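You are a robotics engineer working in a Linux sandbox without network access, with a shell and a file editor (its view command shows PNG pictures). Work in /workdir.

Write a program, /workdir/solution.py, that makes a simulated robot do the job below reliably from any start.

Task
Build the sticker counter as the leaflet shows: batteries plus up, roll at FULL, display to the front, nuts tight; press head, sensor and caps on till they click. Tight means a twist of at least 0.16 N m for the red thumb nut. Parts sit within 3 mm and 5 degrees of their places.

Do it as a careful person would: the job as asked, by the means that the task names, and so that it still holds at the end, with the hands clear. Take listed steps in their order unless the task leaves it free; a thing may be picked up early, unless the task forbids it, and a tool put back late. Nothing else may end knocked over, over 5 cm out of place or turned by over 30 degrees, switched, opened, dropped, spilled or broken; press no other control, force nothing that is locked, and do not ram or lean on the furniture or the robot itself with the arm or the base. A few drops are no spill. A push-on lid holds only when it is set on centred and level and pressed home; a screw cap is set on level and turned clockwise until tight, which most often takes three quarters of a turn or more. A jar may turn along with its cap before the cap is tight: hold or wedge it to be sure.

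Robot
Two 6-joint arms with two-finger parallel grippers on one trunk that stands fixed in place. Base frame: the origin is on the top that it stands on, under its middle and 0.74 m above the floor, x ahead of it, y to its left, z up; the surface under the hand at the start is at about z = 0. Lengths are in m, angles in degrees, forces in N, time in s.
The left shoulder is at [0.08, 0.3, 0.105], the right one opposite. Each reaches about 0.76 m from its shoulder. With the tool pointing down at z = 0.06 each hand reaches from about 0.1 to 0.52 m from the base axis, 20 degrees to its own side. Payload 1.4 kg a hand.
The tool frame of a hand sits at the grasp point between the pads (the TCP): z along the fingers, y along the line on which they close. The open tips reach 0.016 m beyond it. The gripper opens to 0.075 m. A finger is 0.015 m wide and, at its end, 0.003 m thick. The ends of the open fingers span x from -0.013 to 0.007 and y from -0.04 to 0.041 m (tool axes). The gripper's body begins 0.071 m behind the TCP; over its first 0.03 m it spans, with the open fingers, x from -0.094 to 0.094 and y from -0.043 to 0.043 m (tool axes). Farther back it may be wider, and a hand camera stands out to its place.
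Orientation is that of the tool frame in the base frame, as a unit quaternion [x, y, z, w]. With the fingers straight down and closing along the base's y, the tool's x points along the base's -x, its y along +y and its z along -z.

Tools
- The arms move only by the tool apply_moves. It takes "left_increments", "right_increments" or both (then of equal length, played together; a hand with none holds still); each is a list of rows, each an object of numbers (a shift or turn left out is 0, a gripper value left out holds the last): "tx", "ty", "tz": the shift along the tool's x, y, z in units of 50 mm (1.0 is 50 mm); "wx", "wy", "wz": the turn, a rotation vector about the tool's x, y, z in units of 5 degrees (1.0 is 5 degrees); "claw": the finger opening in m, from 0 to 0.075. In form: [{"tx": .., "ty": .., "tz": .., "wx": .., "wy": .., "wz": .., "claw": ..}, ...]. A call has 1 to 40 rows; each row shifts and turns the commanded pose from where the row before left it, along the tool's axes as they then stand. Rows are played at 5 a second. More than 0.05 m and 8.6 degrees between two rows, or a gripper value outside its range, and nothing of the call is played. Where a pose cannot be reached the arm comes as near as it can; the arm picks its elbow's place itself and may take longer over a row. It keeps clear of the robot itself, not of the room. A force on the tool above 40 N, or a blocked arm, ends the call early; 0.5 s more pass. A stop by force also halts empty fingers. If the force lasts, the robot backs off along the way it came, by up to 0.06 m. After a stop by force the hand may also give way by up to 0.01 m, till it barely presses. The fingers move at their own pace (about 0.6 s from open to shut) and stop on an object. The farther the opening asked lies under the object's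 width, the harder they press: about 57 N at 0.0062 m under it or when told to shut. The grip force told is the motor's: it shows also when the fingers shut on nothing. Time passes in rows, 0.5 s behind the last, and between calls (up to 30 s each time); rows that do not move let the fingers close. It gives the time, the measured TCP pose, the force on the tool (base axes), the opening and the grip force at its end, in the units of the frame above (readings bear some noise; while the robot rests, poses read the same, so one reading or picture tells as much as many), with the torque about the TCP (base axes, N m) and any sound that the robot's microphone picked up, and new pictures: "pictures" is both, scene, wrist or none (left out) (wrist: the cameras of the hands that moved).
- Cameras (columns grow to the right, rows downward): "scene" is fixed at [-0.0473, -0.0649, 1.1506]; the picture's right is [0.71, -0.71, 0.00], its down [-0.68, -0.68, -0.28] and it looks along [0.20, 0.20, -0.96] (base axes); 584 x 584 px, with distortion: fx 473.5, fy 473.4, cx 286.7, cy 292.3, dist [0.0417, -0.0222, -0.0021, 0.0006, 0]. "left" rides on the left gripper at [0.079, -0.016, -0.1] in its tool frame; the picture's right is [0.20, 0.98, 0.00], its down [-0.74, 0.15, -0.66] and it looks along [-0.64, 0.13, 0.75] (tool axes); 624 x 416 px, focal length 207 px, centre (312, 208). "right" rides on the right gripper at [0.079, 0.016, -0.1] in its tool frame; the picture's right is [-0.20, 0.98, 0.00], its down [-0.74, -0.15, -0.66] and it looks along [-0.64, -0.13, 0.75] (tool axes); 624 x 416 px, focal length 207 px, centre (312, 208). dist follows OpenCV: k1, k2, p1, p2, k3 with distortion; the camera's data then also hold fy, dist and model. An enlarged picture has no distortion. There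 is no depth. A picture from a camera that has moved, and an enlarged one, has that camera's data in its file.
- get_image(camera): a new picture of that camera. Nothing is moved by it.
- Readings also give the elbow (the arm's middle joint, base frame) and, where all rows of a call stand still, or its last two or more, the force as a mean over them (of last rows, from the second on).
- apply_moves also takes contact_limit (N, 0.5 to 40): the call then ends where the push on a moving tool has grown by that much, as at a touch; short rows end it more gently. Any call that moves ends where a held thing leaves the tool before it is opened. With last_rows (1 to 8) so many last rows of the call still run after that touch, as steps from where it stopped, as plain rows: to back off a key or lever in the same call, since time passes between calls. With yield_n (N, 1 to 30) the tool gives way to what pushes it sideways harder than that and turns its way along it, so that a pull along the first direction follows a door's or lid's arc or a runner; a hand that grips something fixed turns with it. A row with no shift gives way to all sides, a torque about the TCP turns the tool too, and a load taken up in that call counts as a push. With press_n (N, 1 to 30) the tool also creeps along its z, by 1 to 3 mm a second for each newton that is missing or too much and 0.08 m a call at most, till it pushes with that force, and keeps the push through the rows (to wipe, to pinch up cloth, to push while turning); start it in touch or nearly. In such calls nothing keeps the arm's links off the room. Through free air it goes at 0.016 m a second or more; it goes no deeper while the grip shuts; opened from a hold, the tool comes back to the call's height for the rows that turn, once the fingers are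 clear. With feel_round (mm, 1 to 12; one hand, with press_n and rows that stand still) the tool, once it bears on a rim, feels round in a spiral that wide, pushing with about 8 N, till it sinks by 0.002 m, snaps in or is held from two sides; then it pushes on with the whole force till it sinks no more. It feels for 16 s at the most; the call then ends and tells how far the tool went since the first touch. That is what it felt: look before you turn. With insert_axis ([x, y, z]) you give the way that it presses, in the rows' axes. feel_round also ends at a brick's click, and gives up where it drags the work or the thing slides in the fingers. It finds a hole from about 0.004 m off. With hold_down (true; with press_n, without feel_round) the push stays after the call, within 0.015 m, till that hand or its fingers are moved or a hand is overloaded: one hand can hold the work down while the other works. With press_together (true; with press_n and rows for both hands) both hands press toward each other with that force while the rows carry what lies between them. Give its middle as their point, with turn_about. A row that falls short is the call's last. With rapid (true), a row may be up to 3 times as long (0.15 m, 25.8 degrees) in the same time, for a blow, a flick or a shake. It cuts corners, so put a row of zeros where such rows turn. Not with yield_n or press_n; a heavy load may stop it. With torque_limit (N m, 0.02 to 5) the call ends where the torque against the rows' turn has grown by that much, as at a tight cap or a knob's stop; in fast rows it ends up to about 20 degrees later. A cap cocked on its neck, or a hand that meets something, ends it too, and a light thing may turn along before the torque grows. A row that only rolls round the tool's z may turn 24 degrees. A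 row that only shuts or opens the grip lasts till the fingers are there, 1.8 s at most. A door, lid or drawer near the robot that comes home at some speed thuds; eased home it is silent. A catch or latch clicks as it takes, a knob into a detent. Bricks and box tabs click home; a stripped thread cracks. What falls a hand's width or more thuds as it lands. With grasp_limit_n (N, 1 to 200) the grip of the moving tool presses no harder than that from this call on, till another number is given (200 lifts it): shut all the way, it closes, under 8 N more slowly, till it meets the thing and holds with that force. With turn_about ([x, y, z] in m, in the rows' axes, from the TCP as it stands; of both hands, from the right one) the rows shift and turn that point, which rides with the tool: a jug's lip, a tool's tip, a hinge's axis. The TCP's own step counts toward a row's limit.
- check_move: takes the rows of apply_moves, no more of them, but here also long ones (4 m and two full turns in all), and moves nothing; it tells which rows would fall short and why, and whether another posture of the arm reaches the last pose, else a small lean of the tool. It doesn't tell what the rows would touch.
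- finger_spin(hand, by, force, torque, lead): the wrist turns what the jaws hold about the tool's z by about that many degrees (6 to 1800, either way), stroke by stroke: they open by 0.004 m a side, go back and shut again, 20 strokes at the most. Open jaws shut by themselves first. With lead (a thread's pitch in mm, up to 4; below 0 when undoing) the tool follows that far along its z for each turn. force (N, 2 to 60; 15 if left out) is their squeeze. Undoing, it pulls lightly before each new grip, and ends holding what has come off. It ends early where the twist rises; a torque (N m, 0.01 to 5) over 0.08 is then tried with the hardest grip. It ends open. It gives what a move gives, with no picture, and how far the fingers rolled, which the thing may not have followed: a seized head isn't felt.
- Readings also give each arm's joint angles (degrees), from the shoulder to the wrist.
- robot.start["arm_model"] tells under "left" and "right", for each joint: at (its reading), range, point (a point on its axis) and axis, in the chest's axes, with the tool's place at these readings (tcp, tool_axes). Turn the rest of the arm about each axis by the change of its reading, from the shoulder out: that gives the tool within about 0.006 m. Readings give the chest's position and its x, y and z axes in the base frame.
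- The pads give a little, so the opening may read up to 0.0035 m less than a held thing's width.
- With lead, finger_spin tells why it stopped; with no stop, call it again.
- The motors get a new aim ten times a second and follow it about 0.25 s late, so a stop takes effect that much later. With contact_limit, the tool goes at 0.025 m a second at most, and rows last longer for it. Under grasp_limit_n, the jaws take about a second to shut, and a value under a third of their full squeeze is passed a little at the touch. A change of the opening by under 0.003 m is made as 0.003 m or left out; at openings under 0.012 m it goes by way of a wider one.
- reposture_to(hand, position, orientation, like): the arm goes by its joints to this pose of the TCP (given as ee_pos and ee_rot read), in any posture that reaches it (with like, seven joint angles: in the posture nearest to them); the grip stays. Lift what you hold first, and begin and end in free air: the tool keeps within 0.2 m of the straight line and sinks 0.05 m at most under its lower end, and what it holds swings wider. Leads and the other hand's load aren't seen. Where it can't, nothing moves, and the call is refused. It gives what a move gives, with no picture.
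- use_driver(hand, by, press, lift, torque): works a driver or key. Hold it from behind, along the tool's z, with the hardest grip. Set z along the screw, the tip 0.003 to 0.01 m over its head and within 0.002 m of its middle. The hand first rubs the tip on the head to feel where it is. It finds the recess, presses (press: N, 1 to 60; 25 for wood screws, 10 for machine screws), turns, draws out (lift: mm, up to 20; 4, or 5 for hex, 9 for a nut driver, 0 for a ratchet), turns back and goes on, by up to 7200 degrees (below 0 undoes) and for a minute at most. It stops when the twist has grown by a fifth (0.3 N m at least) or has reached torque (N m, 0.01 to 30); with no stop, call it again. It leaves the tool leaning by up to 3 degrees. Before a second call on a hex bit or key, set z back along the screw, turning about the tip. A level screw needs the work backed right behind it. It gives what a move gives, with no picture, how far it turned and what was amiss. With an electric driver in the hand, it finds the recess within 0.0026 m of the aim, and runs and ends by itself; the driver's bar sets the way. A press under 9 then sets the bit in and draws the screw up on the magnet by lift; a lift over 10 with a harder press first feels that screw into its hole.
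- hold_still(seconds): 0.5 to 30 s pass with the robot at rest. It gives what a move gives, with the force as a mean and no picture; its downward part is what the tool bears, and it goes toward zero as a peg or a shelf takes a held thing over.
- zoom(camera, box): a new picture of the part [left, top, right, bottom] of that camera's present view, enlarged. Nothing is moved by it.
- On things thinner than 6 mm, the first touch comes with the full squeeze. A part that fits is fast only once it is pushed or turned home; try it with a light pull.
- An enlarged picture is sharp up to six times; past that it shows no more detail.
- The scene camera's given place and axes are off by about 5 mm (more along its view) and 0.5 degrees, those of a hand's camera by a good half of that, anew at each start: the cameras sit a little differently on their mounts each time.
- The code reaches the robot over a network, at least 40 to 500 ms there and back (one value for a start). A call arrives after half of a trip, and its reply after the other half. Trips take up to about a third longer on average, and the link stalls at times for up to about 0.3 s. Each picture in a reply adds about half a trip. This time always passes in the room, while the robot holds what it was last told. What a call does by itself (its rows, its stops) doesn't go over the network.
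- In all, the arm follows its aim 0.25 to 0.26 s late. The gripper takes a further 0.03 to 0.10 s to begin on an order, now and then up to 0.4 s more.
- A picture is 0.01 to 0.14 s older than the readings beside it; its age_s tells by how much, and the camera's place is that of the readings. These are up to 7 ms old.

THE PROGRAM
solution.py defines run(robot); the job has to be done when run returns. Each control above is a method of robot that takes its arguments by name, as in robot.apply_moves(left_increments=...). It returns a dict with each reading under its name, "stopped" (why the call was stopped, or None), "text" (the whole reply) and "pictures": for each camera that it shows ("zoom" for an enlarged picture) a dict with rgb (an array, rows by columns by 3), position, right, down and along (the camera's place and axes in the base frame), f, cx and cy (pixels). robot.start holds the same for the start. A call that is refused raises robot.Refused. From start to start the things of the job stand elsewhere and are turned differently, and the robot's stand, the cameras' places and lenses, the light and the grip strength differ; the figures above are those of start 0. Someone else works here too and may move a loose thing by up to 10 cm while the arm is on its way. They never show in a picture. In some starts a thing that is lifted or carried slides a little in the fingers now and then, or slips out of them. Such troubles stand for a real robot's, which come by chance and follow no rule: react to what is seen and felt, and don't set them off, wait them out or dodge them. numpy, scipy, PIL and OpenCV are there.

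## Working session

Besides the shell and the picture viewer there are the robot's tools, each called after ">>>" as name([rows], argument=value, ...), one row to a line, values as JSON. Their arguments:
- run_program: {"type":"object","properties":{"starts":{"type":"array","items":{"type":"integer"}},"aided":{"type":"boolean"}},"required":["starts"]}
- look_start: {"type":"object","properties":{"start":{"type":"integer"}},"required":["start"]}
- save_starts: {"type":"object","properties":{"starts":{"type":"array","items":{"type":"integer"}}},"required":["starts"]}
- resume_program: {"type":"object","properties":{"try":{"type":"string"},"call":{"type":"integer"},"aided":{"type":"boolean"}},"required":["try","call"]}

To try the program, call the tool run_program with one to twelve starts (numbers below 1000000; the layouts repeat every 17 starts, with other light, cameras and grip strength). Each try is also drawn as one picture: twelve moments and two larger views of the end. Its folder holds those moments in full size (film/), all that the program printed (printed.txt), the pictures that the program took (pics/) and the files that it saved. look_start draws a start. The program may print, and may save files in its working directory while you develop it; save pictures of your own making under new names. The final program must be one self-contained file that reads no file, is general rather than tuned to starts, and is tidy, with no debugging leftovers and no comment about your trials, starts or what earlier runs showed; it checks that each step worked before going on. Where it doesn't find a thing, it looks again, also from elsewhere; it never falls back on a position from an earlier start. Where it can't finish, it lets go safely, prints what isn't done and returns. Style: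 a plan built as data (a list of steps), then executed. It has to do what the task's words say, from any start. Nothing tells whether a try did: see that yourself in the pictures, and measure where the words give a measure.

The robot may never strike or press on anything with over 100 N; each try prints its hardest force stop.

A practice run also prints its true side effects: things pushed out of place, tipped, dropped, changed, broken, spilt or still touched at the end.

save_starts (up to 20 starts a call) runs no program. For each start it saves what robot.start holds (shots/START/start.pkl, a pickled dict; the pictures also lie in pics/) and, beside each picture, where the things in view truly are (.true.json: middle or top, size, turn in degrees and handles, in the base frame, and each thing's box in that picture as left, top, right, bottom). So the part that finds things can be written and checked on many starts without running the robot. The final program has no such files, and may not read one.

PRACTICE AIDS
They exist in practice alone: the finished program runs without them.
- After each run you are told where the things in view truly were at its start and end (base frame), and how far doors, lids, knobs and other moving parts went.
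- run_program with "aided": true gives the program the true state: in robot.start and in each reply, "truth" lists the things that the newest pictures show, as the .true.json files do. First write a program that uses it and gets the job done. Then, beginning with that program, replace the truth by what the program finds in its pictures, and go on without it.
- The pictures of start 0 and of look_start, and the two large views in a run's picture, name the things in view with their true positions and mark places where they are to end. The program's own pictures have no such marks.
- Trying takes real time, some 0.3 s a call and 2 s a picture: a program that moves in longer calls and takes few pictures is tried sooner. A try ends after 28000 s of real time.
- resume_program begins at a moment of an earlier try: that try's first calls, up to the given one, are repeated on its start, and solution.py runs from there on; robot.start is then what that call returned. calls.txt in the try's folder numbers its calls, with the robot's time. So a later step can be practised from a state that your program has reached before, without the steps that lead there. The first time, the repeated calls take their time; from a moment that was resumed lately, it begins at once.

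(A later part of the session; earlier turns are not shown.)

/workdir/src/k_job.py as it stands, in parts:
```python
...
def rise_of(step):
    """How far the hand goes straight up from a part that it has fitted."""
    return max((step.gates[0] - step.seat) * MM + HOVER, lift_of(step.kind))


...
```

```bash
cd /workdir && sed -i 's/HOVER, lift_of(step.kind))/HOVER, lift_of(step.kind, np.eye(4)))/' src/k_job.py && time python3 fake1.py runs/017_start18/state00.pkl > v/f.txt 2>&1; grep -v "route\|settled\|in hand\|base\|over\|placed\|stroke \|stopped at\|press_n\|torque\|grip" v/f.txt | cut -c1-150| head -70; tail -5 v/f.txt
```

```text
battery 1
   direct 2.2 34 18
   chosen 2.2 left f0 -150 0 left f0 60 0 [386.03 138.84  20.5 ] [0. 0. 1.]
battery 2
   direct inf 0 15
battery 2: no hand can bring the battery to its place
   look at [ 612.3  -139.61   20.  ] right
   look at [ 612.3  -139.61   20.  ] right
   look at [ 612.3  -139.61   20.  ] right
   look at [ 47.5 380.   20. ] left
   found battery [ 47.5 380.   25. ] [0. 0. 1.] 0.87
   direct inf 2 15
   chosen 11.0 left f0 105 -42 left f0 135 -42 [200. 470.   0.] [0. 0. 1.]
   down at -8.0 askew 0
   direct 2.0 17 15
   chosen 2.0 left f0 30 0 left f0 30 0 [386.39 114.84  20.5 ] [0. 0. 1.]
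sensor
   direct 6.1 10 43
   chosen 4.3 right f1 90 27 right f1 90 27 [160.  80.   0.] [0. 0. 1.]
   down at -8.0 askew 0
   direct 0.2 45 43
   chosen 0.2 left f0 0 0 left f0 0 0 [290.22 125.4   20.  ] [0. 0. 1.]
head
   direct 3.6 17 26
   chosen 3.6 left f1 90 20 left f1 90 20 [386.21 126.84  20.  ] [0. 0. 1.]
bush 1
   direct 3.6 14 15
   chosen 3.6 left f0 90 0 left f0 75 0 [364.94 211.53  20.  ] [0. 0. 1.]
bush 2
   direct inf 0 27
bush 2: no hand can bring the bush to its place
   look at [154.71 330.48  20.  ] left
   look at [154.71 330.48  20.  ] left
   look at [154.71 330.48  20.  ] right
   look at [  40. -385.   20.] None
   look at [  67.5 -220.    20. ] left
   found bush [  67.5 -220.     6. ] [0. 0. 1.] 0.86
   direct inf 0 27
bush 2: no hand can bring the bush to its place
   look at [  67.5 -220.    20. ] left
   look at [  67.5 -220.    20. ] left
   look at [  67.5 -220.    20. ] left
   look at [ 427.5 -195.    20. ] right
   found bush [ 427.5 -195.     6. ] [0. 0. 1.] 0.88
   direct 5.1 16 27
   chosen 5.1 right f0 -15 -7 right f0 -105 -7 [367.49  41.55  20.  ] [0. 0. 1.]
platter 1
   direct 0.3 16 16
   chosen 0.3 left f0 30 5 left f0 75 5 [364.94 211.53  32.  ] [0. 0. 1.]
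platter 2
   direct 0.8 16 26
   chosen 0.8 left f0 15 10 left f0 45 10 [367.49  41.55  32.  ] [0. 0. 1.]
full roll
   direct 0.2 14 16
   chosen 0.2 left f0 30 0 left f0 120 0 [364.94 211.53  36.  ] [0. 0. 1.]
empty core
   direct 1.8 15 26
   chosen 1.8 left f0 120 10 left f0 45 10 [367.49  41.55  36.  ] [0. 0. 1.]
flange 1
   direct 2.2 28 17
   chosen 2.2 left f0 -60 0 left f0 75 0 [364.94 211.53  70.  ] [0. 0. 1.]
flange 2
   direct 3.7 23 27
   chosen 3.7 right f0 0 -7 right f0 -105 -7 [367.49  41.55  70.  ] [0. 0. 1.]
nut 1
   direct 1.5 14 16
   chosen 1.5 left f0 -45 5 left f0 75 5 [364.94 211.53  85.  ] [0. 0. 1.]
   strokes left 0 [184.96 -39.04]
nut 2
   direct 2.3 16 26
   placed sup 0.90 n 99 col 0.00 [0. 0. 0.]
   route 0 0 0 short -2.0 ends 23.2 40.0 least 23.2
   route 0 0 0 short -15.0 ends 40.0 40.0 least 40.0
   route 0 0 0 short -15.0 ends 40.0 40.0 least 40.0
329
real	2m28.727s
user	2m45.460s
sys	0m1.013s
```

```bash
cd /workdir && ls && wc -l src/* rec.py && cat mk.sh && nproc && free -g
```

```text
c1.py
c3.py
close_raw.pkl
d1.py
dev.py
ds.py
ed.py
exp_head.py
fake0.py
fake1.py
geo2.py
geo5.py
grab.py
kin.py
lib.py
m1.py
mk.sh
mont.py
n.sh
old
pics
rec.py
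runs
shots
smoke.py
solution.py
src
st.py
start0
t.py
v
w1.py
x1.py
x2.py
   140 src/a_geom.py
   172 src/b_shapes.py
   121 src/c_models.py
   127 src/d_fit.py
   145 src/e_calib.py
   240 src/f_detect.py
   167 src/g_arm.py
   139 src/h_world.py
   226 src/i_plan.py
   237 src/j_eyes.py
   364 src/k_job.py
    14 src/l_run.py
    85 rec.py
  2177 total
#!/bin/bash
# mk.sh [LAST [STATE]]: development build
cd /workdir; cat src/[a-y]_*.py rec.py > solution.py
echo "dev.LAST = ${1:-20}" >> solution.py
[ -n "$2" ] && echo "dev.STATE = '$2'" >> solution.py
python3 -c "import ast;ast.parse(open('solution.py').read())"
2
               total        used        free      shared  buff/cache   available
Mem:               3           0           3           0           0           3
Swap:              0           0           0
```

```bash
cd /workdir && cat src/a_geom.py src/b_shapes.py src/c_models.py
```

```text
"""Builds the sticker counter of the leaflet with a two-armed robot."""
import itertools
from collections import namedtuple

import cv2
import numpy as np
from scipy.ndimage import map_coordinates
from scipy.spatial import ConvexHull
from scipy.spatial.transform import Rotation

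MM = 0.001
DEG = np.pi / 180
UP = np.array([0.0, 0.0, 1.0])
SIDE = {"left": 1, "right": -1}


# ---------------------------------------------------------------- poses

def rot(vector):
    return cv2.Rodrigues(np.asarray(vector, float))[0]


def pose(R=None, p=(0, 0, 0)):
    T = np.eye(4)
    T[:3, 3] = p
    if R is not None:
        T[:3, :3] = R
    return T


def upright(x, y, z=0.0, yaw=0.0):
    return pose(rot(UP * yaw), (x, y, z))


def inv(T):
    return pose(T[:3, :3].T, -T[:3, :3].T @ T[:3, 3])


def put(T, points):
    return np.asarray(points, float) @ T[:3, :3].T + T[:3, 3]


def shifted(T, by):
    return pose(T[:3, :3], T[:3, 3] + by)


def twist(x):
    """The pose for a rotation vector x[:3] and a shift x[3:]."""
    return pose(rot(x[:3]), x[3:])


def untwist(T):
    return np.r_[Rotation.from_matrix(T[:3, :3]).as_rotvec(), T[:3, 3]]


def heading(T):
    return np.arctan2(T[1, 0], T[0, 0])


def wrap(angle, period=2 * np.pi):
    return (angle + period / 2) % period - period / 2


def norm(v):
    return np.linalg.norm(v, axis=-1)


def unit(v):
    return v / np.maximum(norm(v), 1e-12)[..., None]


def grid(*axes):
    return np.stack(np.meshgrid(*axes, indexing="ij"), -1).reshape(-1, len(axes))


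def turn_onto(a, b):
    """The rotation vector that turns the direction a onto b."""
    return unit(np.cross(a, b)) * np.arctan2(norm(np.cross(a, b)), a @ b)


def tool_rot(yaw, lean):
    """Fingers down and closing level; they lean forward along the heading yaw."""
    return rot(UP * yaw) @ rot([0, np.pi - lean, 0])


# ---------------------------------------------------------------- kinematics

JOINT_LOW = np.array([-148, -88, 2, -88, -88, -118]) * DEG
JOINT_HIGH = np.array([148, 118, 175, 88, 88, 118]) * DEG
JOINT_AXES = np.eye(3)[[2, 1, 1, 1, 2, 0]]
LINKS = np.array([[0.02, 0, 0], [0, 0, 0.264], [0.245, 0, 0.06], [0.074, 0, 0], [0, 0, 0]])
FLANGE = pose(rot([0, np.pi / 2, 0])) @ pose(None, (0.044, 0, 0.1663))


def shoulder(side):
    return np.array([0.06, 0.3 * SIDE[side], 0.105])


def reach_to(X):
    """How far out points lie from the nearer shoulder."""
    return np.hypot(X[..., 0] - 0.06, abs(X[..., 1]) - 0.3)


def joint_frames(side, q):
    """The frames of the six joints and, last, of the tool."""
    frames, T = [], np.eye(4)
    for link, axis, angle in zip([shoulder(side), *LINKS], JOINT_AXES, q - [0, 0, np.pi / 2, 0, 0, 0]):
        T = T @ pose(rot(axis * angle), link)
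        frames.append(T)
    return frames + [T @ FLANGE]


def forward(side, q):
    return joint_frames(side, q)[-1]


def inverse(side, T):
    """Joint angles (elbow up) for tool poses T[..., 4, 4]; NaN where out of reach."""
    x, y, z, p = (T[..., :3, k] for k in range(4))
    w = p - 0.1663 * z - 0.044 * x - shoulder(side)
    q1 = np.arctan2(w[..., 1], w[..., 0])
    out = np.stack([np.cos(q1), np.sin(q1), 0 * q1], -1)
    across = np.cross(UP, out)
    q5 = np.arcsin(np.clip((z * across).sum(-1), -1, 1))
    pitch = np.arctan2(-z[..., 2], (z * out).sum(-1))
    q6 = np.arctan2((x * across).sum(-1), (y * across).sum(-1))
    r = np.hypot(w[..., 0], w[..., 1]) - 0.02 - 0.074 * np.cos(pitch)
    h = w[..., 2] + 0.074 * np.sin(pitch)
    d, upper, fore = np.hypot(r, h), 0.264, np.hypot(0.245, 0.06)
    with np.errstate(invalid="ignore"):
        q2 = np.arctan2(r, h) - np.arccos((upper**2 + d**2 - fore**2) / (2 * upper * d))
        q3 = np.pi - np.arccos((upper**2 + fore**2 - d**2) / (2 * upper * fore)) + np.arctan2(0.06, 0.245)
    return np.stack([q1, q2, q3, pitch + np.pi / 2 - q2 - q3, q5, q6], -1)


def joint_margin(q):
    """How far (rad) the joints are from their ends and the elbow from being straight."""
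    gap = np.minimum(q - JOINT_LOW, JOINT_HIGH - q).min(-1)
    return np.nan_to_num(np.minimum(gap, (q[..., 2] - 35 * DEG) / 2), nan=-1.0)


# ---------------------------------------------------------------- shapes (given in mm)
# A model is a list of pieces.  A piece tells its edges and its skin as seen from an
# eye, the planes that bound it (for hiding) and its distance from points.

def spaced(a, b, step):
    n = max(2, int(norm(b - a) / step))
    return a + (b - a) * ((np.arange(n) + 0.5) / n)[:, None]


def circle(n):
    angle = np.arange(n) * 2 * np.pi / n
    return np.c_[np.cos(angle), np.sin(angle), 0 * angle]


def along_line(a, b, normal, step):
    X = spaced(a, b, step)
    return X, np.tile(unit(b - a), (len(X), 1)), np.tile(normal, (len(X), 1))


class Piece:
    planes = None
    dark = False

    def edges(self, eye, step):
        return ()

    def skin(self, eye, step):
        return ()


class Ring(Piece):
    """The rim of a hole in a top face."""

    def __init__(self, r, z, x=0, y=0):
        self.centre, self.r = np.array([x, y, z]) * MM, r * MM

    def edges(self, eye, step):
        N = circle(int(np.clip(2 * np.pi * self.r / step, 10, 90)))
        yield self.centre + self.r * N, np.cross(UP, N), N


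class Lathe(Piece):
    """A convex turned body.  Its profile runs up as (r, z) or, to name the stretch that ends there, (r, z, stuff)."""

    def __init__(self, *profile, x=0, y=0):
        self.axis, self.profile = np.array([x, y, 0]) * MM, np.array([point[:2] for point in profile]) * MM
        self.stuffs = [point[2] if len(point) > 2 else None for point in profile[1:]]
        self.normals = unit(np.diff(self.profile, axis=0))[:, ::-1] * [1, -1]
        low, (self.r, high) = self.profile[:, 1].min(), self.profile.max(0)
        self.centre, self.half = self.axis + UP * (low + high) / 2, (high - low) / 2
        N = np.r_[circle(12), [UP, -UP]]
        self.planes = np.c_[N, N @ self.centre + np.r_[[0.9 * self.r] * 12, [self.half - 0.2 * MM] * 2]]

    def around(self, point, normals, eye, step):
        """Points round the body at a point of its profile, their radial directions and how squarely the eye sees them."""
        N = circle(int(np.clip(2 * np.pi * point[0] / step, 10, 90)))
        X = self.axis + point[0] * N + point[1] * UP
        return X, N, np.max([(unit(eye - X) * (out * N + up * UP)).sum(1) for out, up in normals], 0)

    def edges(self, eye, step):
        for k in range(1, len(self.normals)):
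            X, N, facing = self.around(self.profile[k], self.normals[k - 1:k + 1], eye, step)
            yield X[facing > 0.03], np.cross(UP, N)[facing > 0.03], N[facing > 0.03]
        sight = eye - self.axis
        for (r, low), (r_high, high) in zip(self.profile, self.profile[1:]):
            if r == r_high and high - low > 2.5 * MM and norm(sight[:2]) > r:
                for k in (-1, 1):
                    n = rot(UP * k * np.arccos(r / norm(sight[:2]))) @ unit(sight * [1, 1, 0])
                    yield along_line(self.axis + r * n + low * UP, self.axis + r * n + high * UP, n, step)

    def skin(self, eye, step):
        for a, b, normal, stuff in zip(self.profile, self.profile[1:], self.normals, self.stuffs):
            if stuff is not None:
                X, _, facing = map(np.concatenate, zip(*[self.around(p, [normal], eye, step) for p in spaced(a, b, step)]))
                yield stuff, X[facing > max(0.1, 0.6 * facing.max())]

    def distance(self, X):
        d = X - self.centre
        return gap_to_box(np.stack([norm(d[..., :2]) - self.r, abs(d[..., 2]) - self.half], -1))


def post(r, z0, z1, bevel=0, x=0, y=0):
    return Lathe((r, z0), (r, z1 - bevel), *[(r - bevel, z1)] * (bevel > 0), (0, z1), x=x, y=y)


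def tube(r, height, bevel, bore, wall, end, hole):
    return Lathe((0, 0), (bore, 0, hole), (r, 0, end), (r, height - bevel, wall),
                 *[(r - bevel, height)] * (bevel > 0), (bore, height, end), (0, height, hole))


class Block(Piece):
    """A box whose edges are rounded with the radius soft; stuff names its faces across x, y and z."""

    def __init__(self, sx, sy, z0, z1, x=0, y=0, soft=0, stuff=None, dark=False):
        self.centre, self.half = np.array([x, y, (z0 + z1) / 2]) * MM, np.array([sx, sy, z1 - z0]) * MM / 2
        self.soft, self.stuff, self.dark = soft * MM, stuff, dark
        N = np.r_[np.eye(3), -np.eye(3)]
        self.planes = np.c_[N, N @ self.centre + np.tile(self.half, 2) - 0.2 * MM - 0.45 * self.soft]

    def edges(self, eye, step):
        E, half = np.eye(3), self.half - self.soft
        for k, a, b in itertools.product(range(3), (-1, 1), (-1, 1)):
            u, v = a * E[(k + 1) % 3], b * E[(k + 2) % 3]
            middle = self.centre + half * (u + v)
            sight = (eye - middle) * (1 - E[k])
            faces = int(sight @ u > self.soft) + int(sight @ v > self.soft)
            if faces == 0 or (faces == 2 and self.soft > 1.2 * MM):
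                continue
            n = unit(np.cross(E[k], sight))
            n *= np.sign(n @ (u + v))
            middle = middle + self.soft * (0.7 * (u + v) if faces == 2 else n)
            yield along_line(middle - half[k] * E[k], middle + half[k] * E[k], n, step)

    def skin(self, eye, step):
        ticks = [spaced(np.array([-h]), np.array([h]), step)[:, 0] for h in self.half]
        facing = np.sign(eye - self.centre) * self.half
        for k in np.flatnonzero(abs(eye - self.centre) > self.half + 0.2 * norm(eye - self.centre)):
            if self.stuff[k] is not None:
                yield self.stuff[k], self.centre + grid(*ticks[:k], [facing[k]], *ticks[k + 1:])

    def distance(self, X):
        return gap_to_box(abs(X - self.centre) - self.half)


class Wire(Piece):
    """An outline given by its corners, with the direction in which the outside lies."""

    def __init__(self, corners, outward, dark=False):
        self.corners, self.outward, self.dark = np.array(corners) * MM, np.array(outward, float), dark
        self.centre = self.corners.mean(0)

    def edges(self, eye, step):
        for a, b in zip(self.corners, self.corners[1:]):
            yield along_line(a, b, self.outward, step)


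class Hull(Piece):
    """A convex body that only hides things."""

    def __init__(self, corners):
        self.centre = np.mean(corners, 0) * MM
        planes = np.unique(np.round(ConvexHull(np.array(corners) * MM).equations, 6), axis=0)
        self.planes = planes * [1, 1, 1, -1]


class Shifted(Piece):
    """A piece of another model, set in at a place."""

    def __init__(self, piece, by):
        self.piece, self.by, self.centre = piece, by, piece.centre + by
        if piece.planes is not None:
            self.planes = piece.planes + np.outer(piece.planes[:, :3] @ by, [0, 0, 0, 1])

    def edges(self, eye, step):
        return ((X + self.by, D, N) for X, D, N in self.piece.edges(eye - self.by, step))


def gap_to_box(excess):
    return norm(np.maximum(excess, 0)) + np.minimum(excess.max(-1), 0)


def hidden(model, eye, X):
    """Which of the points X the model hides from the eye."""
    out = np.zeros(len(X), bool)
    for piece in model:
        if piece.planes is not None:
            rate = (X - eye) @ piece.planes[:, :3].T
            t = (piece.planes[:, 3] - piece.planes[:, :3] @ eye) / np.where(abs(rate) < 1e-12, 1e-12, rate)
            out |= np.where(rate < 0, t, 0).max(1).clip(0) < np.where(rate >= 0, t, 1).min(1).clip(None, 1)
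    return out


# ---------------------------------------------------------------- the kit and the robot

SPINDLES = [(-85, 22), (85, 22)]
PINS = [(-62, -54), (58, -54), (116, -50)]
CELLS = [(-12, 42), (12, 42)]
HOLDER, SOCKET = (0, 42), (0, -54)

BASE = [Block(279.4, 149.1, 2.1, 20, soft=3.7, dark=True), Block(45.8, 21.9, 20, 45.6, *HOLDER), Block(28.6, 32.7, 20, 29.5, *SOCKET)]
BASE += [Ring(7.5, 45.6, *at) for at in CELLS]
BASE += [piece for at in SPINDLES for piece in (post(5, 20, 85.3, 0, *at), post(4, 85.3, 100, 1, *at))]
BASE += [piece for at in PINS for piece in (post(7, 20, 34, 0, *at), post(3, 34, 78, 1, *at))]


def finger_outline(width):
    half = width / 2 / MM
    return [Wire([(x, k * (half + y), z) for x, y, z in corners], np.multiply(outward, (1, k, 1)), dark=True)
            for k in (-1, 1) for corners, outward in (
                ([(6.15, 2.8, 16.07), (6.34, 7.7, -11.8), (6.5, 21.25, -44.45)], (0, 1, 0)),
                ([(6.33, 0, 15.45), (-4.68, 0, 15.57), (-17.37, 0.05, 1.7), (-36.6, 1.35, -19.5)], (0, -1, 0)))]


def hand_screen(width):
    """What of the hand hides the view of its own camera."""
    half = width / 2 / MM
    tip = [(7, -0.6, 16.8), (7, 3.5, 16.8), (-5.5, -0.6, 16.8), (-5.5, 3.5, 16.8)]
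    waist = [(7, -0.6, -12), (7, 8.5, -12), (-31, -0.6, -12), (-31, 8.5, -12)]
    root = [(8, -0.6, -72), (8, 34, -72), (-86, -0.6, -72), (-86, 34, -72)]
    return [Hull([(x, k * (half + y), z) for x, y, z in corners])
            for k in (-1, 1) for corners in (tip + waist, waist + root)] + [Block(110, 120, -200, -62, x=-42)]


def hand_points(width):
    """Points all over the hand, its camera and the wrist."""
    depths = [16, 11, 5, -2, -10, -19, -29, -40, -49, -60]
    backs = np.interp(depths, [-49, -40, -19.5, 2, 16], [-95, -60, -37, -17.4, -4.7])
    thicks = np.interp(depths, [-60, -49, -40, -12, 16], [35, 29, 20, 7.7, 2.8])
    fingers = [grid(np.linspace(back, 6.5, 3 + int(-back / 10)), k * (width / 2 / MM + np.linspace(0, thick, 2 + int(thick / 15))), [z])
               for z, back, thick in zip(depths, backs, thicks) for k in (-1, 1)]
    return MM * np.concatenate(fingers + [
        grid(np.linspace(-94, 20, 10), np.linspace(-55, 55, 9), [-71]),
        grid([-94, -37, 20], [-55, 0, 55], [-110, -150]), grid([-125, -10], [-40, 40], [-190, -240]),
        grid([40, 60, 78, 96], [-36, -12, 12, 36], [-84, -115])])


FINGERTIPS = grid([-4.7, 6.5], [0], [16]) * MM
IDLE_HAND = [Block(90, 100, -71, 18, x=-35), Block(225, 115, -260, -71, x=-13)]
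STAND = [post(55, 0, 600)] + [piece for y in (-300, 300) for piece in (Block(75, 205, 0, 8, 60, y), post(67, 0, 170, 0, 60, y))]

Kind = namedtuple("Kind", "count model height radius")
KINDS = {
    "battery": Kind(2, [Lathe((0, 0), (7, 0), (7, 34.5, "green"), (7, 48, "gold"), (6.4, 48.6), (0, 48.6)),
                        Lathe((0, 48.6), (2.7, 48.6), (2.7, 50), (0, 50))], 50, 7),
    "sensor": Kind(1, [Block(22, 26, 0, 54, soft=0.4, stuff=["yellow"] * 3),
                       *[Wire([(11, y, 15), (11, y, 54), (-11, y, 54), (-11, y, 15)], (0, y, 0)) for y in (-2, 2)]], 54, 17),
    "head": Kind(1, [Block(54.8, 31, 0, 62, soft=0.6, stuff=("side", "side", "grey")),
                     Block(45.8, 1, 38.3, 58.5, y=-15.4, stuff=(None, "display", None))], 62, 32),
    "bush": Kind(2, [tube(14, 12, 0.5, 5.35, "gold", "gold", "hole")], 12, 14),
    "platter": Kind(2, [Lathe((0, 0), (45, 0, "orange"), (45, 3.6), (44.6, 4), (0, 4, "orange")),
                        Lathe((0, 4), (12.25, 4), (12.25, 34, "orange"), (10.25, 36), (5.2, 36, "orange"), (0, 36, "hole"))], 36, 45),
    "roll": Kind(1, [tube(28.95, 34, 0, 12.65, "print", "cream", "hole"), Ring(14.5, 34)], 34, 29),
    "core": Kind(1, [tube(15.85, 34, 0, 12.7, "brown", "brown", "hole")], 34, 16),
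    "flange": Kind(2, [Lathe((0, 0), (42, 0, "clear"), (42, 3), (0, 3, "clear")),
                       Lathe((0, 3), (11.9, 3), (11.9, 14.8, "blue"), (5.2, 14.8, "blue"), (0, 14.8, "hole"))], 15, 42),
    "nut": Kind(2, [Lathe((0, 1.2), (13.45, 1.2, "red"), (13.45, 12.2, "red"), (0, 12.2, "red")),
                    Lathe((6.9, 12.2), (6.9, 13), (4.2, 13, "gold"), (0, 13, "hole"))], 13, 14),
    "roller": Kind(3, [tube(9, 36, 0.5, 3.3, "shade", "white", "bore")], 36, 9),
    "cap": Kind(3, [Lathe((0, 0), (7.4, 0, "black"), (7.4, 11.2, "black"), (0, 11.2, "black"))], 12, 7.5),
}

BOXES = ("head", "sensor")
DISCS = ("platter", "flange")
TUBES = ("bush", "roll", "core", "roller")  # alike at both ends

# How a part is held: its width (mm; a box has two), the height of the fingertips over its foot (mm), the squeeze (N).
Grasp = namedtuple("Grasp", "widths tip force")
GRASPS = {
    "battery": Grasp((14,), 31, 60), "sensor": Grasp((26, 22), 32, 60), "head": Grasp((31, 55), 38, 60),
    "bush": Grasp((28,), 3, 30), "platter": Grasp((24.5,), 16, 40), "roll": Grasp((58,), 14, 25),
    "core": Grasp((32,), 16, 12), "flange": Grasp((24,), 5.5, 40), "nut": Grasp((27,), 3, 30),
    "roller": Grasp((18,), 18, 25), "cap": Grasp((15,), 2.5, 40),
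}


def half_size(kind):
    body = KINDS[kind]
    return body.model[0].half if kind in BOXES else np.array([body.radius, body.radius, body.height / 2]) * MM


def middle_of(kind, T):
    return put(T, UP * half_size(kind)[2])


def stands(T):
    return T[2, 2] > 0.97


def underside(kind, T):
    """The height of the lowest point of a part at T."""
    reach = abs(T[2, :3]) * half_size(kind)
    return middle_of(kind, T)[2] - (reach.sum() if kind in BOXES else norm(reach[:2]) + reach[2])


def settled(kind, T, place):
    """The pose that a part falls into from the attitude T, with its middle over a place."""
    half, up = half_size(kind), T[2, :3]
    faces = np.diag(np.sign(up)) if kind in BOXES else np.array([unit(up * [1, 1, 0])] * 2 + [UP * np.sign(up[2])])
    k = (faces @ up / half).argmax()
    R = rot(turn_onto(T[:3, :3] @ faces[k], UP)) @ T[:3, :3]
    return pose(R, place + half[k] * UP - half[2] * R[:, 2])


def rests(kind, place, tipped, step):
    """The poses in which a part can stand over a place and, if tipped, lie there; their headings are step degrees apart."""
    turns = [(0, 0, 0)]
    if tipped and kind not in DISCS:
        turns += [(0, 90, 0), (180, 0, 0), (90, 0, 0), (0, -90, 0), (-90, 0, 0)][:1 if kind in TUBES else {"sensor": 3, "head": 5}.get(kind, 2)]
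    for turn in turns:
        R = rot(np.multiply(turn, DEG))
        for yaw in np.arange(0, 360, step) * DEG if kind in BOXES or abs(R[2, 2]) < 0.5 else [0]:
            yield settled(kind, pose(rot(UP * yaw) @ R), place)
```

```bash
cd /workdir && cat src/d_fit.py src/e_calib.py
```

```text
# ---------------------------------------------------------------- fitting models to pictures

class View:
    """A picture with its camera pose T and the things (model, pose) that screen it."""

    def __init__(self, picture):
        self.rgb = np.ascontiguousarray(picture["rgb"], np.uint8)
        u, _, vt = np.linalg.svd(np.array([picture["right"], picture["down"], picture["along"]]).T)
        self.T = pose(u @ vt, picture["position"])
        self.f, self.middle = picture["f"], np.array([picture["cx"], picture["cy"]]) - 0.5
        self.size = np.array(self.rgb.shape[1::-1])
        self.screens = []
        self.memo = {}

    def pixels(self, X):
        """Pixels of points in the camera's frame."""
        return self.middle + self.f * X[..., :2] / np.maximum(X[..., 2:], 1e-3)

    def project(self, X):
        return self.pixels(put(inv(self.T), X))

    def inside(self, uv, border=0):
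        return ((uv >= border) & (uv <= self.size - 1 - border)).all(-1)

    def on_level(self, uv, z):
        """Where the rays through pixels meet the level z (far off, if they rise)."""
        rays = np.concatenate([(uv - self.middle) / self.f, np.ones_like(uv[..., :1])], -1) @ self.T[:3, :3].T
        return self.T[:3, 3] + rays * ((z - self.T[2, 3]) / np.minimum(rays[..., 2:], -1e-3))

    def sample(self, uv, image=None):
        uv = uv.astype(np.float32)
        return cv2.remap(self.rgb if image is None else image, uv[..., 0], uv[..., 1],
                         cv2.INTER_LINEAR, borderMode=cv2.BORDER_REPLICATE).astype(np.float32)

    def shows(self, X, others=()):
        """Which points are in the picture and not screened."""
        Xc = put(inv(self.T), X)
        ok = (Xc[:, 2] > 0.02) & self.inside(self.pixels(Xc), 4)
        for model, T in [(m, self.T @ C) for m, C in self.screens] + list(others):
            M = inv(T)
            ok[ok] = ~hidden(model, put(M, self.T[:3, 3]), put(M, X[ok]))
        return ok


Outline = namedtuple("Outline", "X uv normal piece")
Fit = namedtuple("Fit", "T info support count")


def outline(model, T, view, spacing=6, others=()):
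    """The visible edge points of a model: in its frame, in the picture, and their outward normals."""
    C = inv(view.T) @ T
    eye = inv(C)[:3, 3]
    rows = [(*edge, np.full(len(edge[0]), k)) for k, piece in enumerate(model)
            for edge in piece.edges(eye, spacing * max(norm(piece.centre - eye), 0.05) / view.f)]
    X, D, N, K = (np.concatenate(column) for column in zip(*rows))
    ok = view.shows(put(T, X), others) & ~hidden(model, eye, X)
    X, D, N, K = X[ok], D[ok], N[ok], K[ok]
    uv = view.pixels(put(C, X))
    normal = unit(view.pixels(put(C, X + 1e-4 * D)) - uv)[:, ::-1] * [-1, 1]
    normal *= np.sign(((view.pixels(put(C, X + 1e-4 * N)) - uv) * normal).sum(1) + 1e-12)[:, None]
    return Outline(X, uv, normal, K)


def edge_candidates(view, model, line, reach):
    """Offsets (px) of the colour steps across each edge point, and their weights."""
    steps = np.arange(-reach - 3, reach + 4.0)
    across = line.uv[:, None] + steps[None, :, None] * line.normal[:, None]
    sideways = (line.normal[:, ::-1] * [-1, 1])[:, None]
    P = sum(view.sample(across + k * sideways) for k in (-1.5, 0, 1.5)) / 3
    slope = norm((P[:, 3:-1] - P[:, 1:-3]) * 0.5 + (P[:, 4:] - P[:, :-4]) * 0.25)
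    a, b, c = slope[:, :-2], slope[:, 1:-1], slope[:, 2:]
    offset = steps[3:-3] + np.clip(0.5 * (a - c) / np.minimum(a - 2 * b + c, -1e-6), -0.5, 0.5)
    weight = np.clip((b / (P[:, 3:-3].mean(2) + 30) - 0.05) / 0.25, 0, 1) * (b >= a) * (b > c)
    inner, outer = P[:, :-6].mean(2), P[:, 6:].mean(2)
    dark = np.array([model[k].dark for k in line.piece])
    weight[dark] *= 3 * ((outer > 1.3 * inner) & (inner < 130))[dark]
    return offset, weight


def fit_edges(model, T, views, prior, reaches=(12, 6, 3, 2), others=(), spacing=6):
    """Refines the pose T of a model; prior is the information on its twist about T."""
    T0, fit = T, Fit(T, 0 * prior, 0.0, 0)
    for reach in reaches:
        seen = []
        for view in views:
            line = outline(model, T, view, spacing, others)
            if len(line.X) > 3:
                width = int(reach * max(1, (view.f / 210) ** 0.7)) + 1
                seen.append((view, line, width, *edge_candidates(view, model, line, width)))
        for k in range(5 if seen else 0):
            info, pull, found = np.zeros((6, 6)), -prior @ untwist(inv(T0) @ T), []
            for view, line, width, offset, weight in seen:
                C = inv(view.T) @ T
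                Xc = put(C, line.X)
                sigma = max(0.5 * width * 0.75**k, 0.6)
                miss = offset - ((view.pixels(Xc) - line.uv) * line.normal).sum(1)[:, None]
                share = weight * np.exp(-0.5 * (miss / sigma) ** 2)
                total = share.sum(1)
                rate = np.c_[line.normal, -(line.normal * Xc[:, :2]).sum(1) / Xc[:, 2]] @ C[:3, :3] * view.f / Xc[:, 2:]
                J = np.c_[np.cross(line.X, rate), rate]
                found.append(total / (total + 0.15))
                W = found[-1] / (2.5 * sigma) ** 2
                info += J.T @ (J * W[:, None])
                pull += J.T @ (W * (share * miss).sum(1) / (total + 1e-9))
            T = T @ twist(np.linalg.solve(info + prior, pull))
            found = np.concatenate(found)
            fit = Fit(T, info, found.mean(), len(found))
    return fit


def best_outline(model, tries, view, blur=3):
    """Of the poses tries, the one at which the outline of a dark model fits best."""
    line = outline(model, tries[len(tries) // 2], view)
    if len(line.X) < 4:
        return tries[len(tries) // 2]
    light = cv2.GaussianBlur(np.log(np.float32(view.rgb).mean(2) + 20), (0, 0), blur)
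    slope = np.dstack([cv2.Sobel(light, cv2.CV_32F, 1, 0), cv2.Sobel(light, cv2.CV_32F, 0, 1)]) * blur / 8
    C = inv(view.T) @ np.array(tries)
    uv = view.pixels(np.einsum("hij,nj->hni", C[:, :3, :3], line.X) + C[:, None, :3, 3])
    return tries[int(np.clip((view.sample(uv, slope) * line.normal).sum(2), -0.25, 0.25).mean(1).argmax())]


def spread(turn, shift):
    """Information matrix of a twist from its standard deviations (degrees, mm)."""
    return np.diag(np.r_[np.broadcast_to(turn, 3) * DEG, np.broadcast_to(shift, 3) * MM] ** -2.0)


# ---------------------------------------------------------------- where the hands truly are

def adjoint(T):
    R = T[:3, :3]
    return np.block([[R, np.zeros((3, 3))], [np.cross(T[:3, 3], R.T).T, R]])


class Kinematics:
    """Turns the poses that an arm reads into true ones.

    x holds six joint offsets, the sag of three joints, a shift beyond the one that makes the
    tool's place right at the home pose, and a small turn of the tool.
    """

    SIGMA = np.r_[0.7, 0.7, 1.5, 3, 2, 3, 2, 4, 5, 1.5, 1.5, 1.5, 0.25, 0.25, 0.25] * np.repeat([DEG, MM, DEG], [9, 3, 3])

    def __init__(self, side, mount):
        self.side, self.told_mount, self.mount = side, mount, mount
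        self.home = inverse(side, pose(tool_rot(0, 0), (0.4, 0.3 * SIDE[side], 0.135)))
        self.set(np.zeros(len(self.SIGMA)))

    def set(self, x):
        self.x, self.turn = x, pose(rot(x[12:]))
        drift = forward(self.side, self.home + self.offsets(self.home)) - forward(self.side, self.home)
        self.shift = x[9:12] - drift[:3, 3]

    @staticmethod
    def levers(q):
        """How far (m) the hand's weight hangs out from the three pitching joints."""
        upper, fore, hand = (q[..., 1:k].sum(-1) for k in (2, 3, 4))
        wrist = 0.13 * np.sin(hand)
        elbow = wrist + 0.245 * np.sin(fore) - 0.06 * np.cos(fore)
        return np.stack([elbow + 0.264 * np.sin(upper), elbow, wrist], -1)

    def offsets(self, q):
        return self.x[:6] + (self.x[6:9] * (self.levers(q) - self.levers(self.home))) @ np.eye(6)[1:4]

    def pose_at(self, q):
        return shifted(forward(self.side, q + self.offsets(q)), self.shift) @ self.turn

    def true(self, read):
        return self.pose_at(inverse(self.side, read))

    def joints_for(self, true):
        q = inverse(self.side, pose(None, -self.shift) @ true @ inv(self.turn))
        return q - self.offsets(q - self.x[:6])

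    def camera(self, view):
        return self.true(view.read) @ self.mount

    def camera_rates(self, view):
        """The camera's twist in the room for each entry of x."""
        def joint_twists(q):
            frames = [shifted(F, self.shift) for F in joint_frames(self.side, q + self.offsets(q))]
            return np.array([adjoint(F)[:, :3] @ axis for F, axis in zip(frames, JOINT_AXES)]).T, frames[-1]

        q = inverse(self.side, view.read)
        (joints, tool), (at_home, home) = joint_twists(q), joint_twists(self.home)
        drift = np.eye(6)[:, 3:] @ (adjoint(pose(None, -home[:3, 3])) @ at_home)[3:]
        sag = joints[:, 1:4] * (self.levers(q) - self.levers(self.home))
        return np.c_[joints - drift, sag, np.eye(6)[:, 3:], adjoint(tool)[:, :3]]


Sighting = namedtuple("Sighting", "kinematics view thing seen weight")


def sighting(kinematics, view, thing, fit, shape_error):
    """A fit kept for calibration: the thing's pose in the camera and the weight of its twist."""
    seen = inv(view.T) @ fit.T
    A = adjoint(inv(seen) @ inv(kinematics.mount))
    noise = np.linalg.inv(fit.info + spread(30, 100)) + A @ np.linalg.inv(spread(0.2, 0.6)) @ A.T
    return Sighting(kinematics, view, thing, seen, np.linalg.inv(noise + np.linalg.inv(shape_error)))


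def adjust(sightings, rounds=6):
    """Fits the arms' errors and the places of the things (upright on the table) to all sightings."""
    arms = list(dict.fromkeys(s.kinematics for s in sightings))
    things = list(dict.fromkeys(s.thing for s in sightings))
    n, flat = len(Kinematics.SIGMA), [2, 3, 4]
    prior = np.r_[np.tile(Kinematics.SIGMA, len(arms)), np.tile([1, 0.1, 0.1], len(things))] ** -2.0
    for k in range(rounds):
        info = np.diag(prior)
        pull = -prior * np.r_[np.ravel([a.x for a in arms]), np.zeros(3 * len(things))]
        cameras = {s.view: s.kinematics for s in sightings}
        cameras = {view: (arm.camera(view), arm.camera_rates(view)) for view, arm in cameras.items()}
        misses = []
        for s in sightings:
            camera, rates = cameras[s.view]
            miss = untwist(inv(s.thing.T) @ camera @ s.seen)
            J = np.c_[adjoint(inv(s.thing.T)) @ rates, -np.eye(6)[:, flat]]
            at = np.r_[n * arms.index(s.kinematics) + np.arange(n), n * len(arms) + 3 * things.index(s.thing) + np.arange(3)]
            misses.append(miss @ s.weight @ miss)
            W = s.weight / (1 + misses[-1] / max(12, 3000 / 4**k))
            info[np.ix_(at, at)] += J.T @ W @ J
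            pull[at] -= J.T @ W @ miss
        step = np.linalg.solve(info, pull)
        for arm, x in zip(arms, step[:n * len(arms)].reshape(-1, n)):
            arm.set(arm.x + x)
        for thing, (turn, x, y) in zip(things, step[n * len(arms):].reshape(-1, 3)):
            thing.T = thing.T @ upright(x, y, 0, turn)
    return np.array(misses)


def fit_mount(kinematics, view, width):
    """Finds where the camera sits on its hand from a picture of the open fingers."""
    model, camera = finger_outline(width), view.T
    view.T = kinematics.told_mount
    T = best_outline(model, [pose(None, p) for p in grid(*[np.arange(-9, 10) * MM] * 3)], view)
    A = adjoint(inv(kinematics.told_mount))
    fit = fit_edges(model, T, [view], A.T @ spread(0.2, 8) @ A, (4, 2, 1))
    view.T = camera
    kinematics.mount = inv(fit.T) @ kinematics.told_mount
    return fit.support


def guess_base(views):
    """The rough pose of the dark plate (up to a half turn) from uncalibrated views."""
    cell, corner = 5 * MM, np.array([0.0, -0.6])
    xs, ys = (corner[k] + cell * np.arange(n) for k, n in enumerate((130, 240)))
    X = grid(xs, ys, [0.015])
    dark, count = np.zeros(len(X)), np.full(len(X), 0.5)
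    for view in views:
        ok = view.shows(X) & (norm(X - view.T[:3, 3]) < 2 * view.T[2, 3])
        if ok.sum() > 500:
            light = view.sample(view.project(X).reshape(len(xs), len(ys), 2)).mean(2).ravel()
            dark += ok * np.clip(4 * (0.62 - light / np.percentile(light[ok], 80)), -1, 1)
            count += ok
    dark, best = (dark / count).reshape(len(xs), len(ys)), (-np.inf, None)
    ticks = cell * np.arange(-38, 39)
    for yaw in np.arange(0, 180, 3) * DEG:
        gap = BASE[0].distance(grid(ticks, ticks, [0.0]) @ rot(UP * yaw) * [1, 1, 0] + BASE[0].centre)
        kernel = (gap < 0) / (gap < 0).sum() - ((gap > 0) & (gap < 0.025)) / ((gap > 0) & (gap < 0.025)).sum()
        score = cv2.filter2D(dark, -1, kernel.reshape(len(ticks), -1), borderType=cv2.BORDER_CONSTANT)
        i, j = np.unravel_index(score.argmax(), score.shape)
        best = max(best, (score[i, j], upright(xs[i], ys[j], 0, yaw)), key=lambda b: b[0])
    return best[1]


def search_base(view, T):
    """Fits the base in a view whose camera may point several degrees off."""
    turns = grid(np.arange(-8, 9), np.arange(-8, 9), np.arange(-8, 9, 2)) * DEG
    T = best_outline(BASE[:1], [view.T @ pose(rot(w)) @ inv(view.T) @ T for w in turns], view)
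    return fit_edges(BASE, T, [view], spread(4, 20))
```

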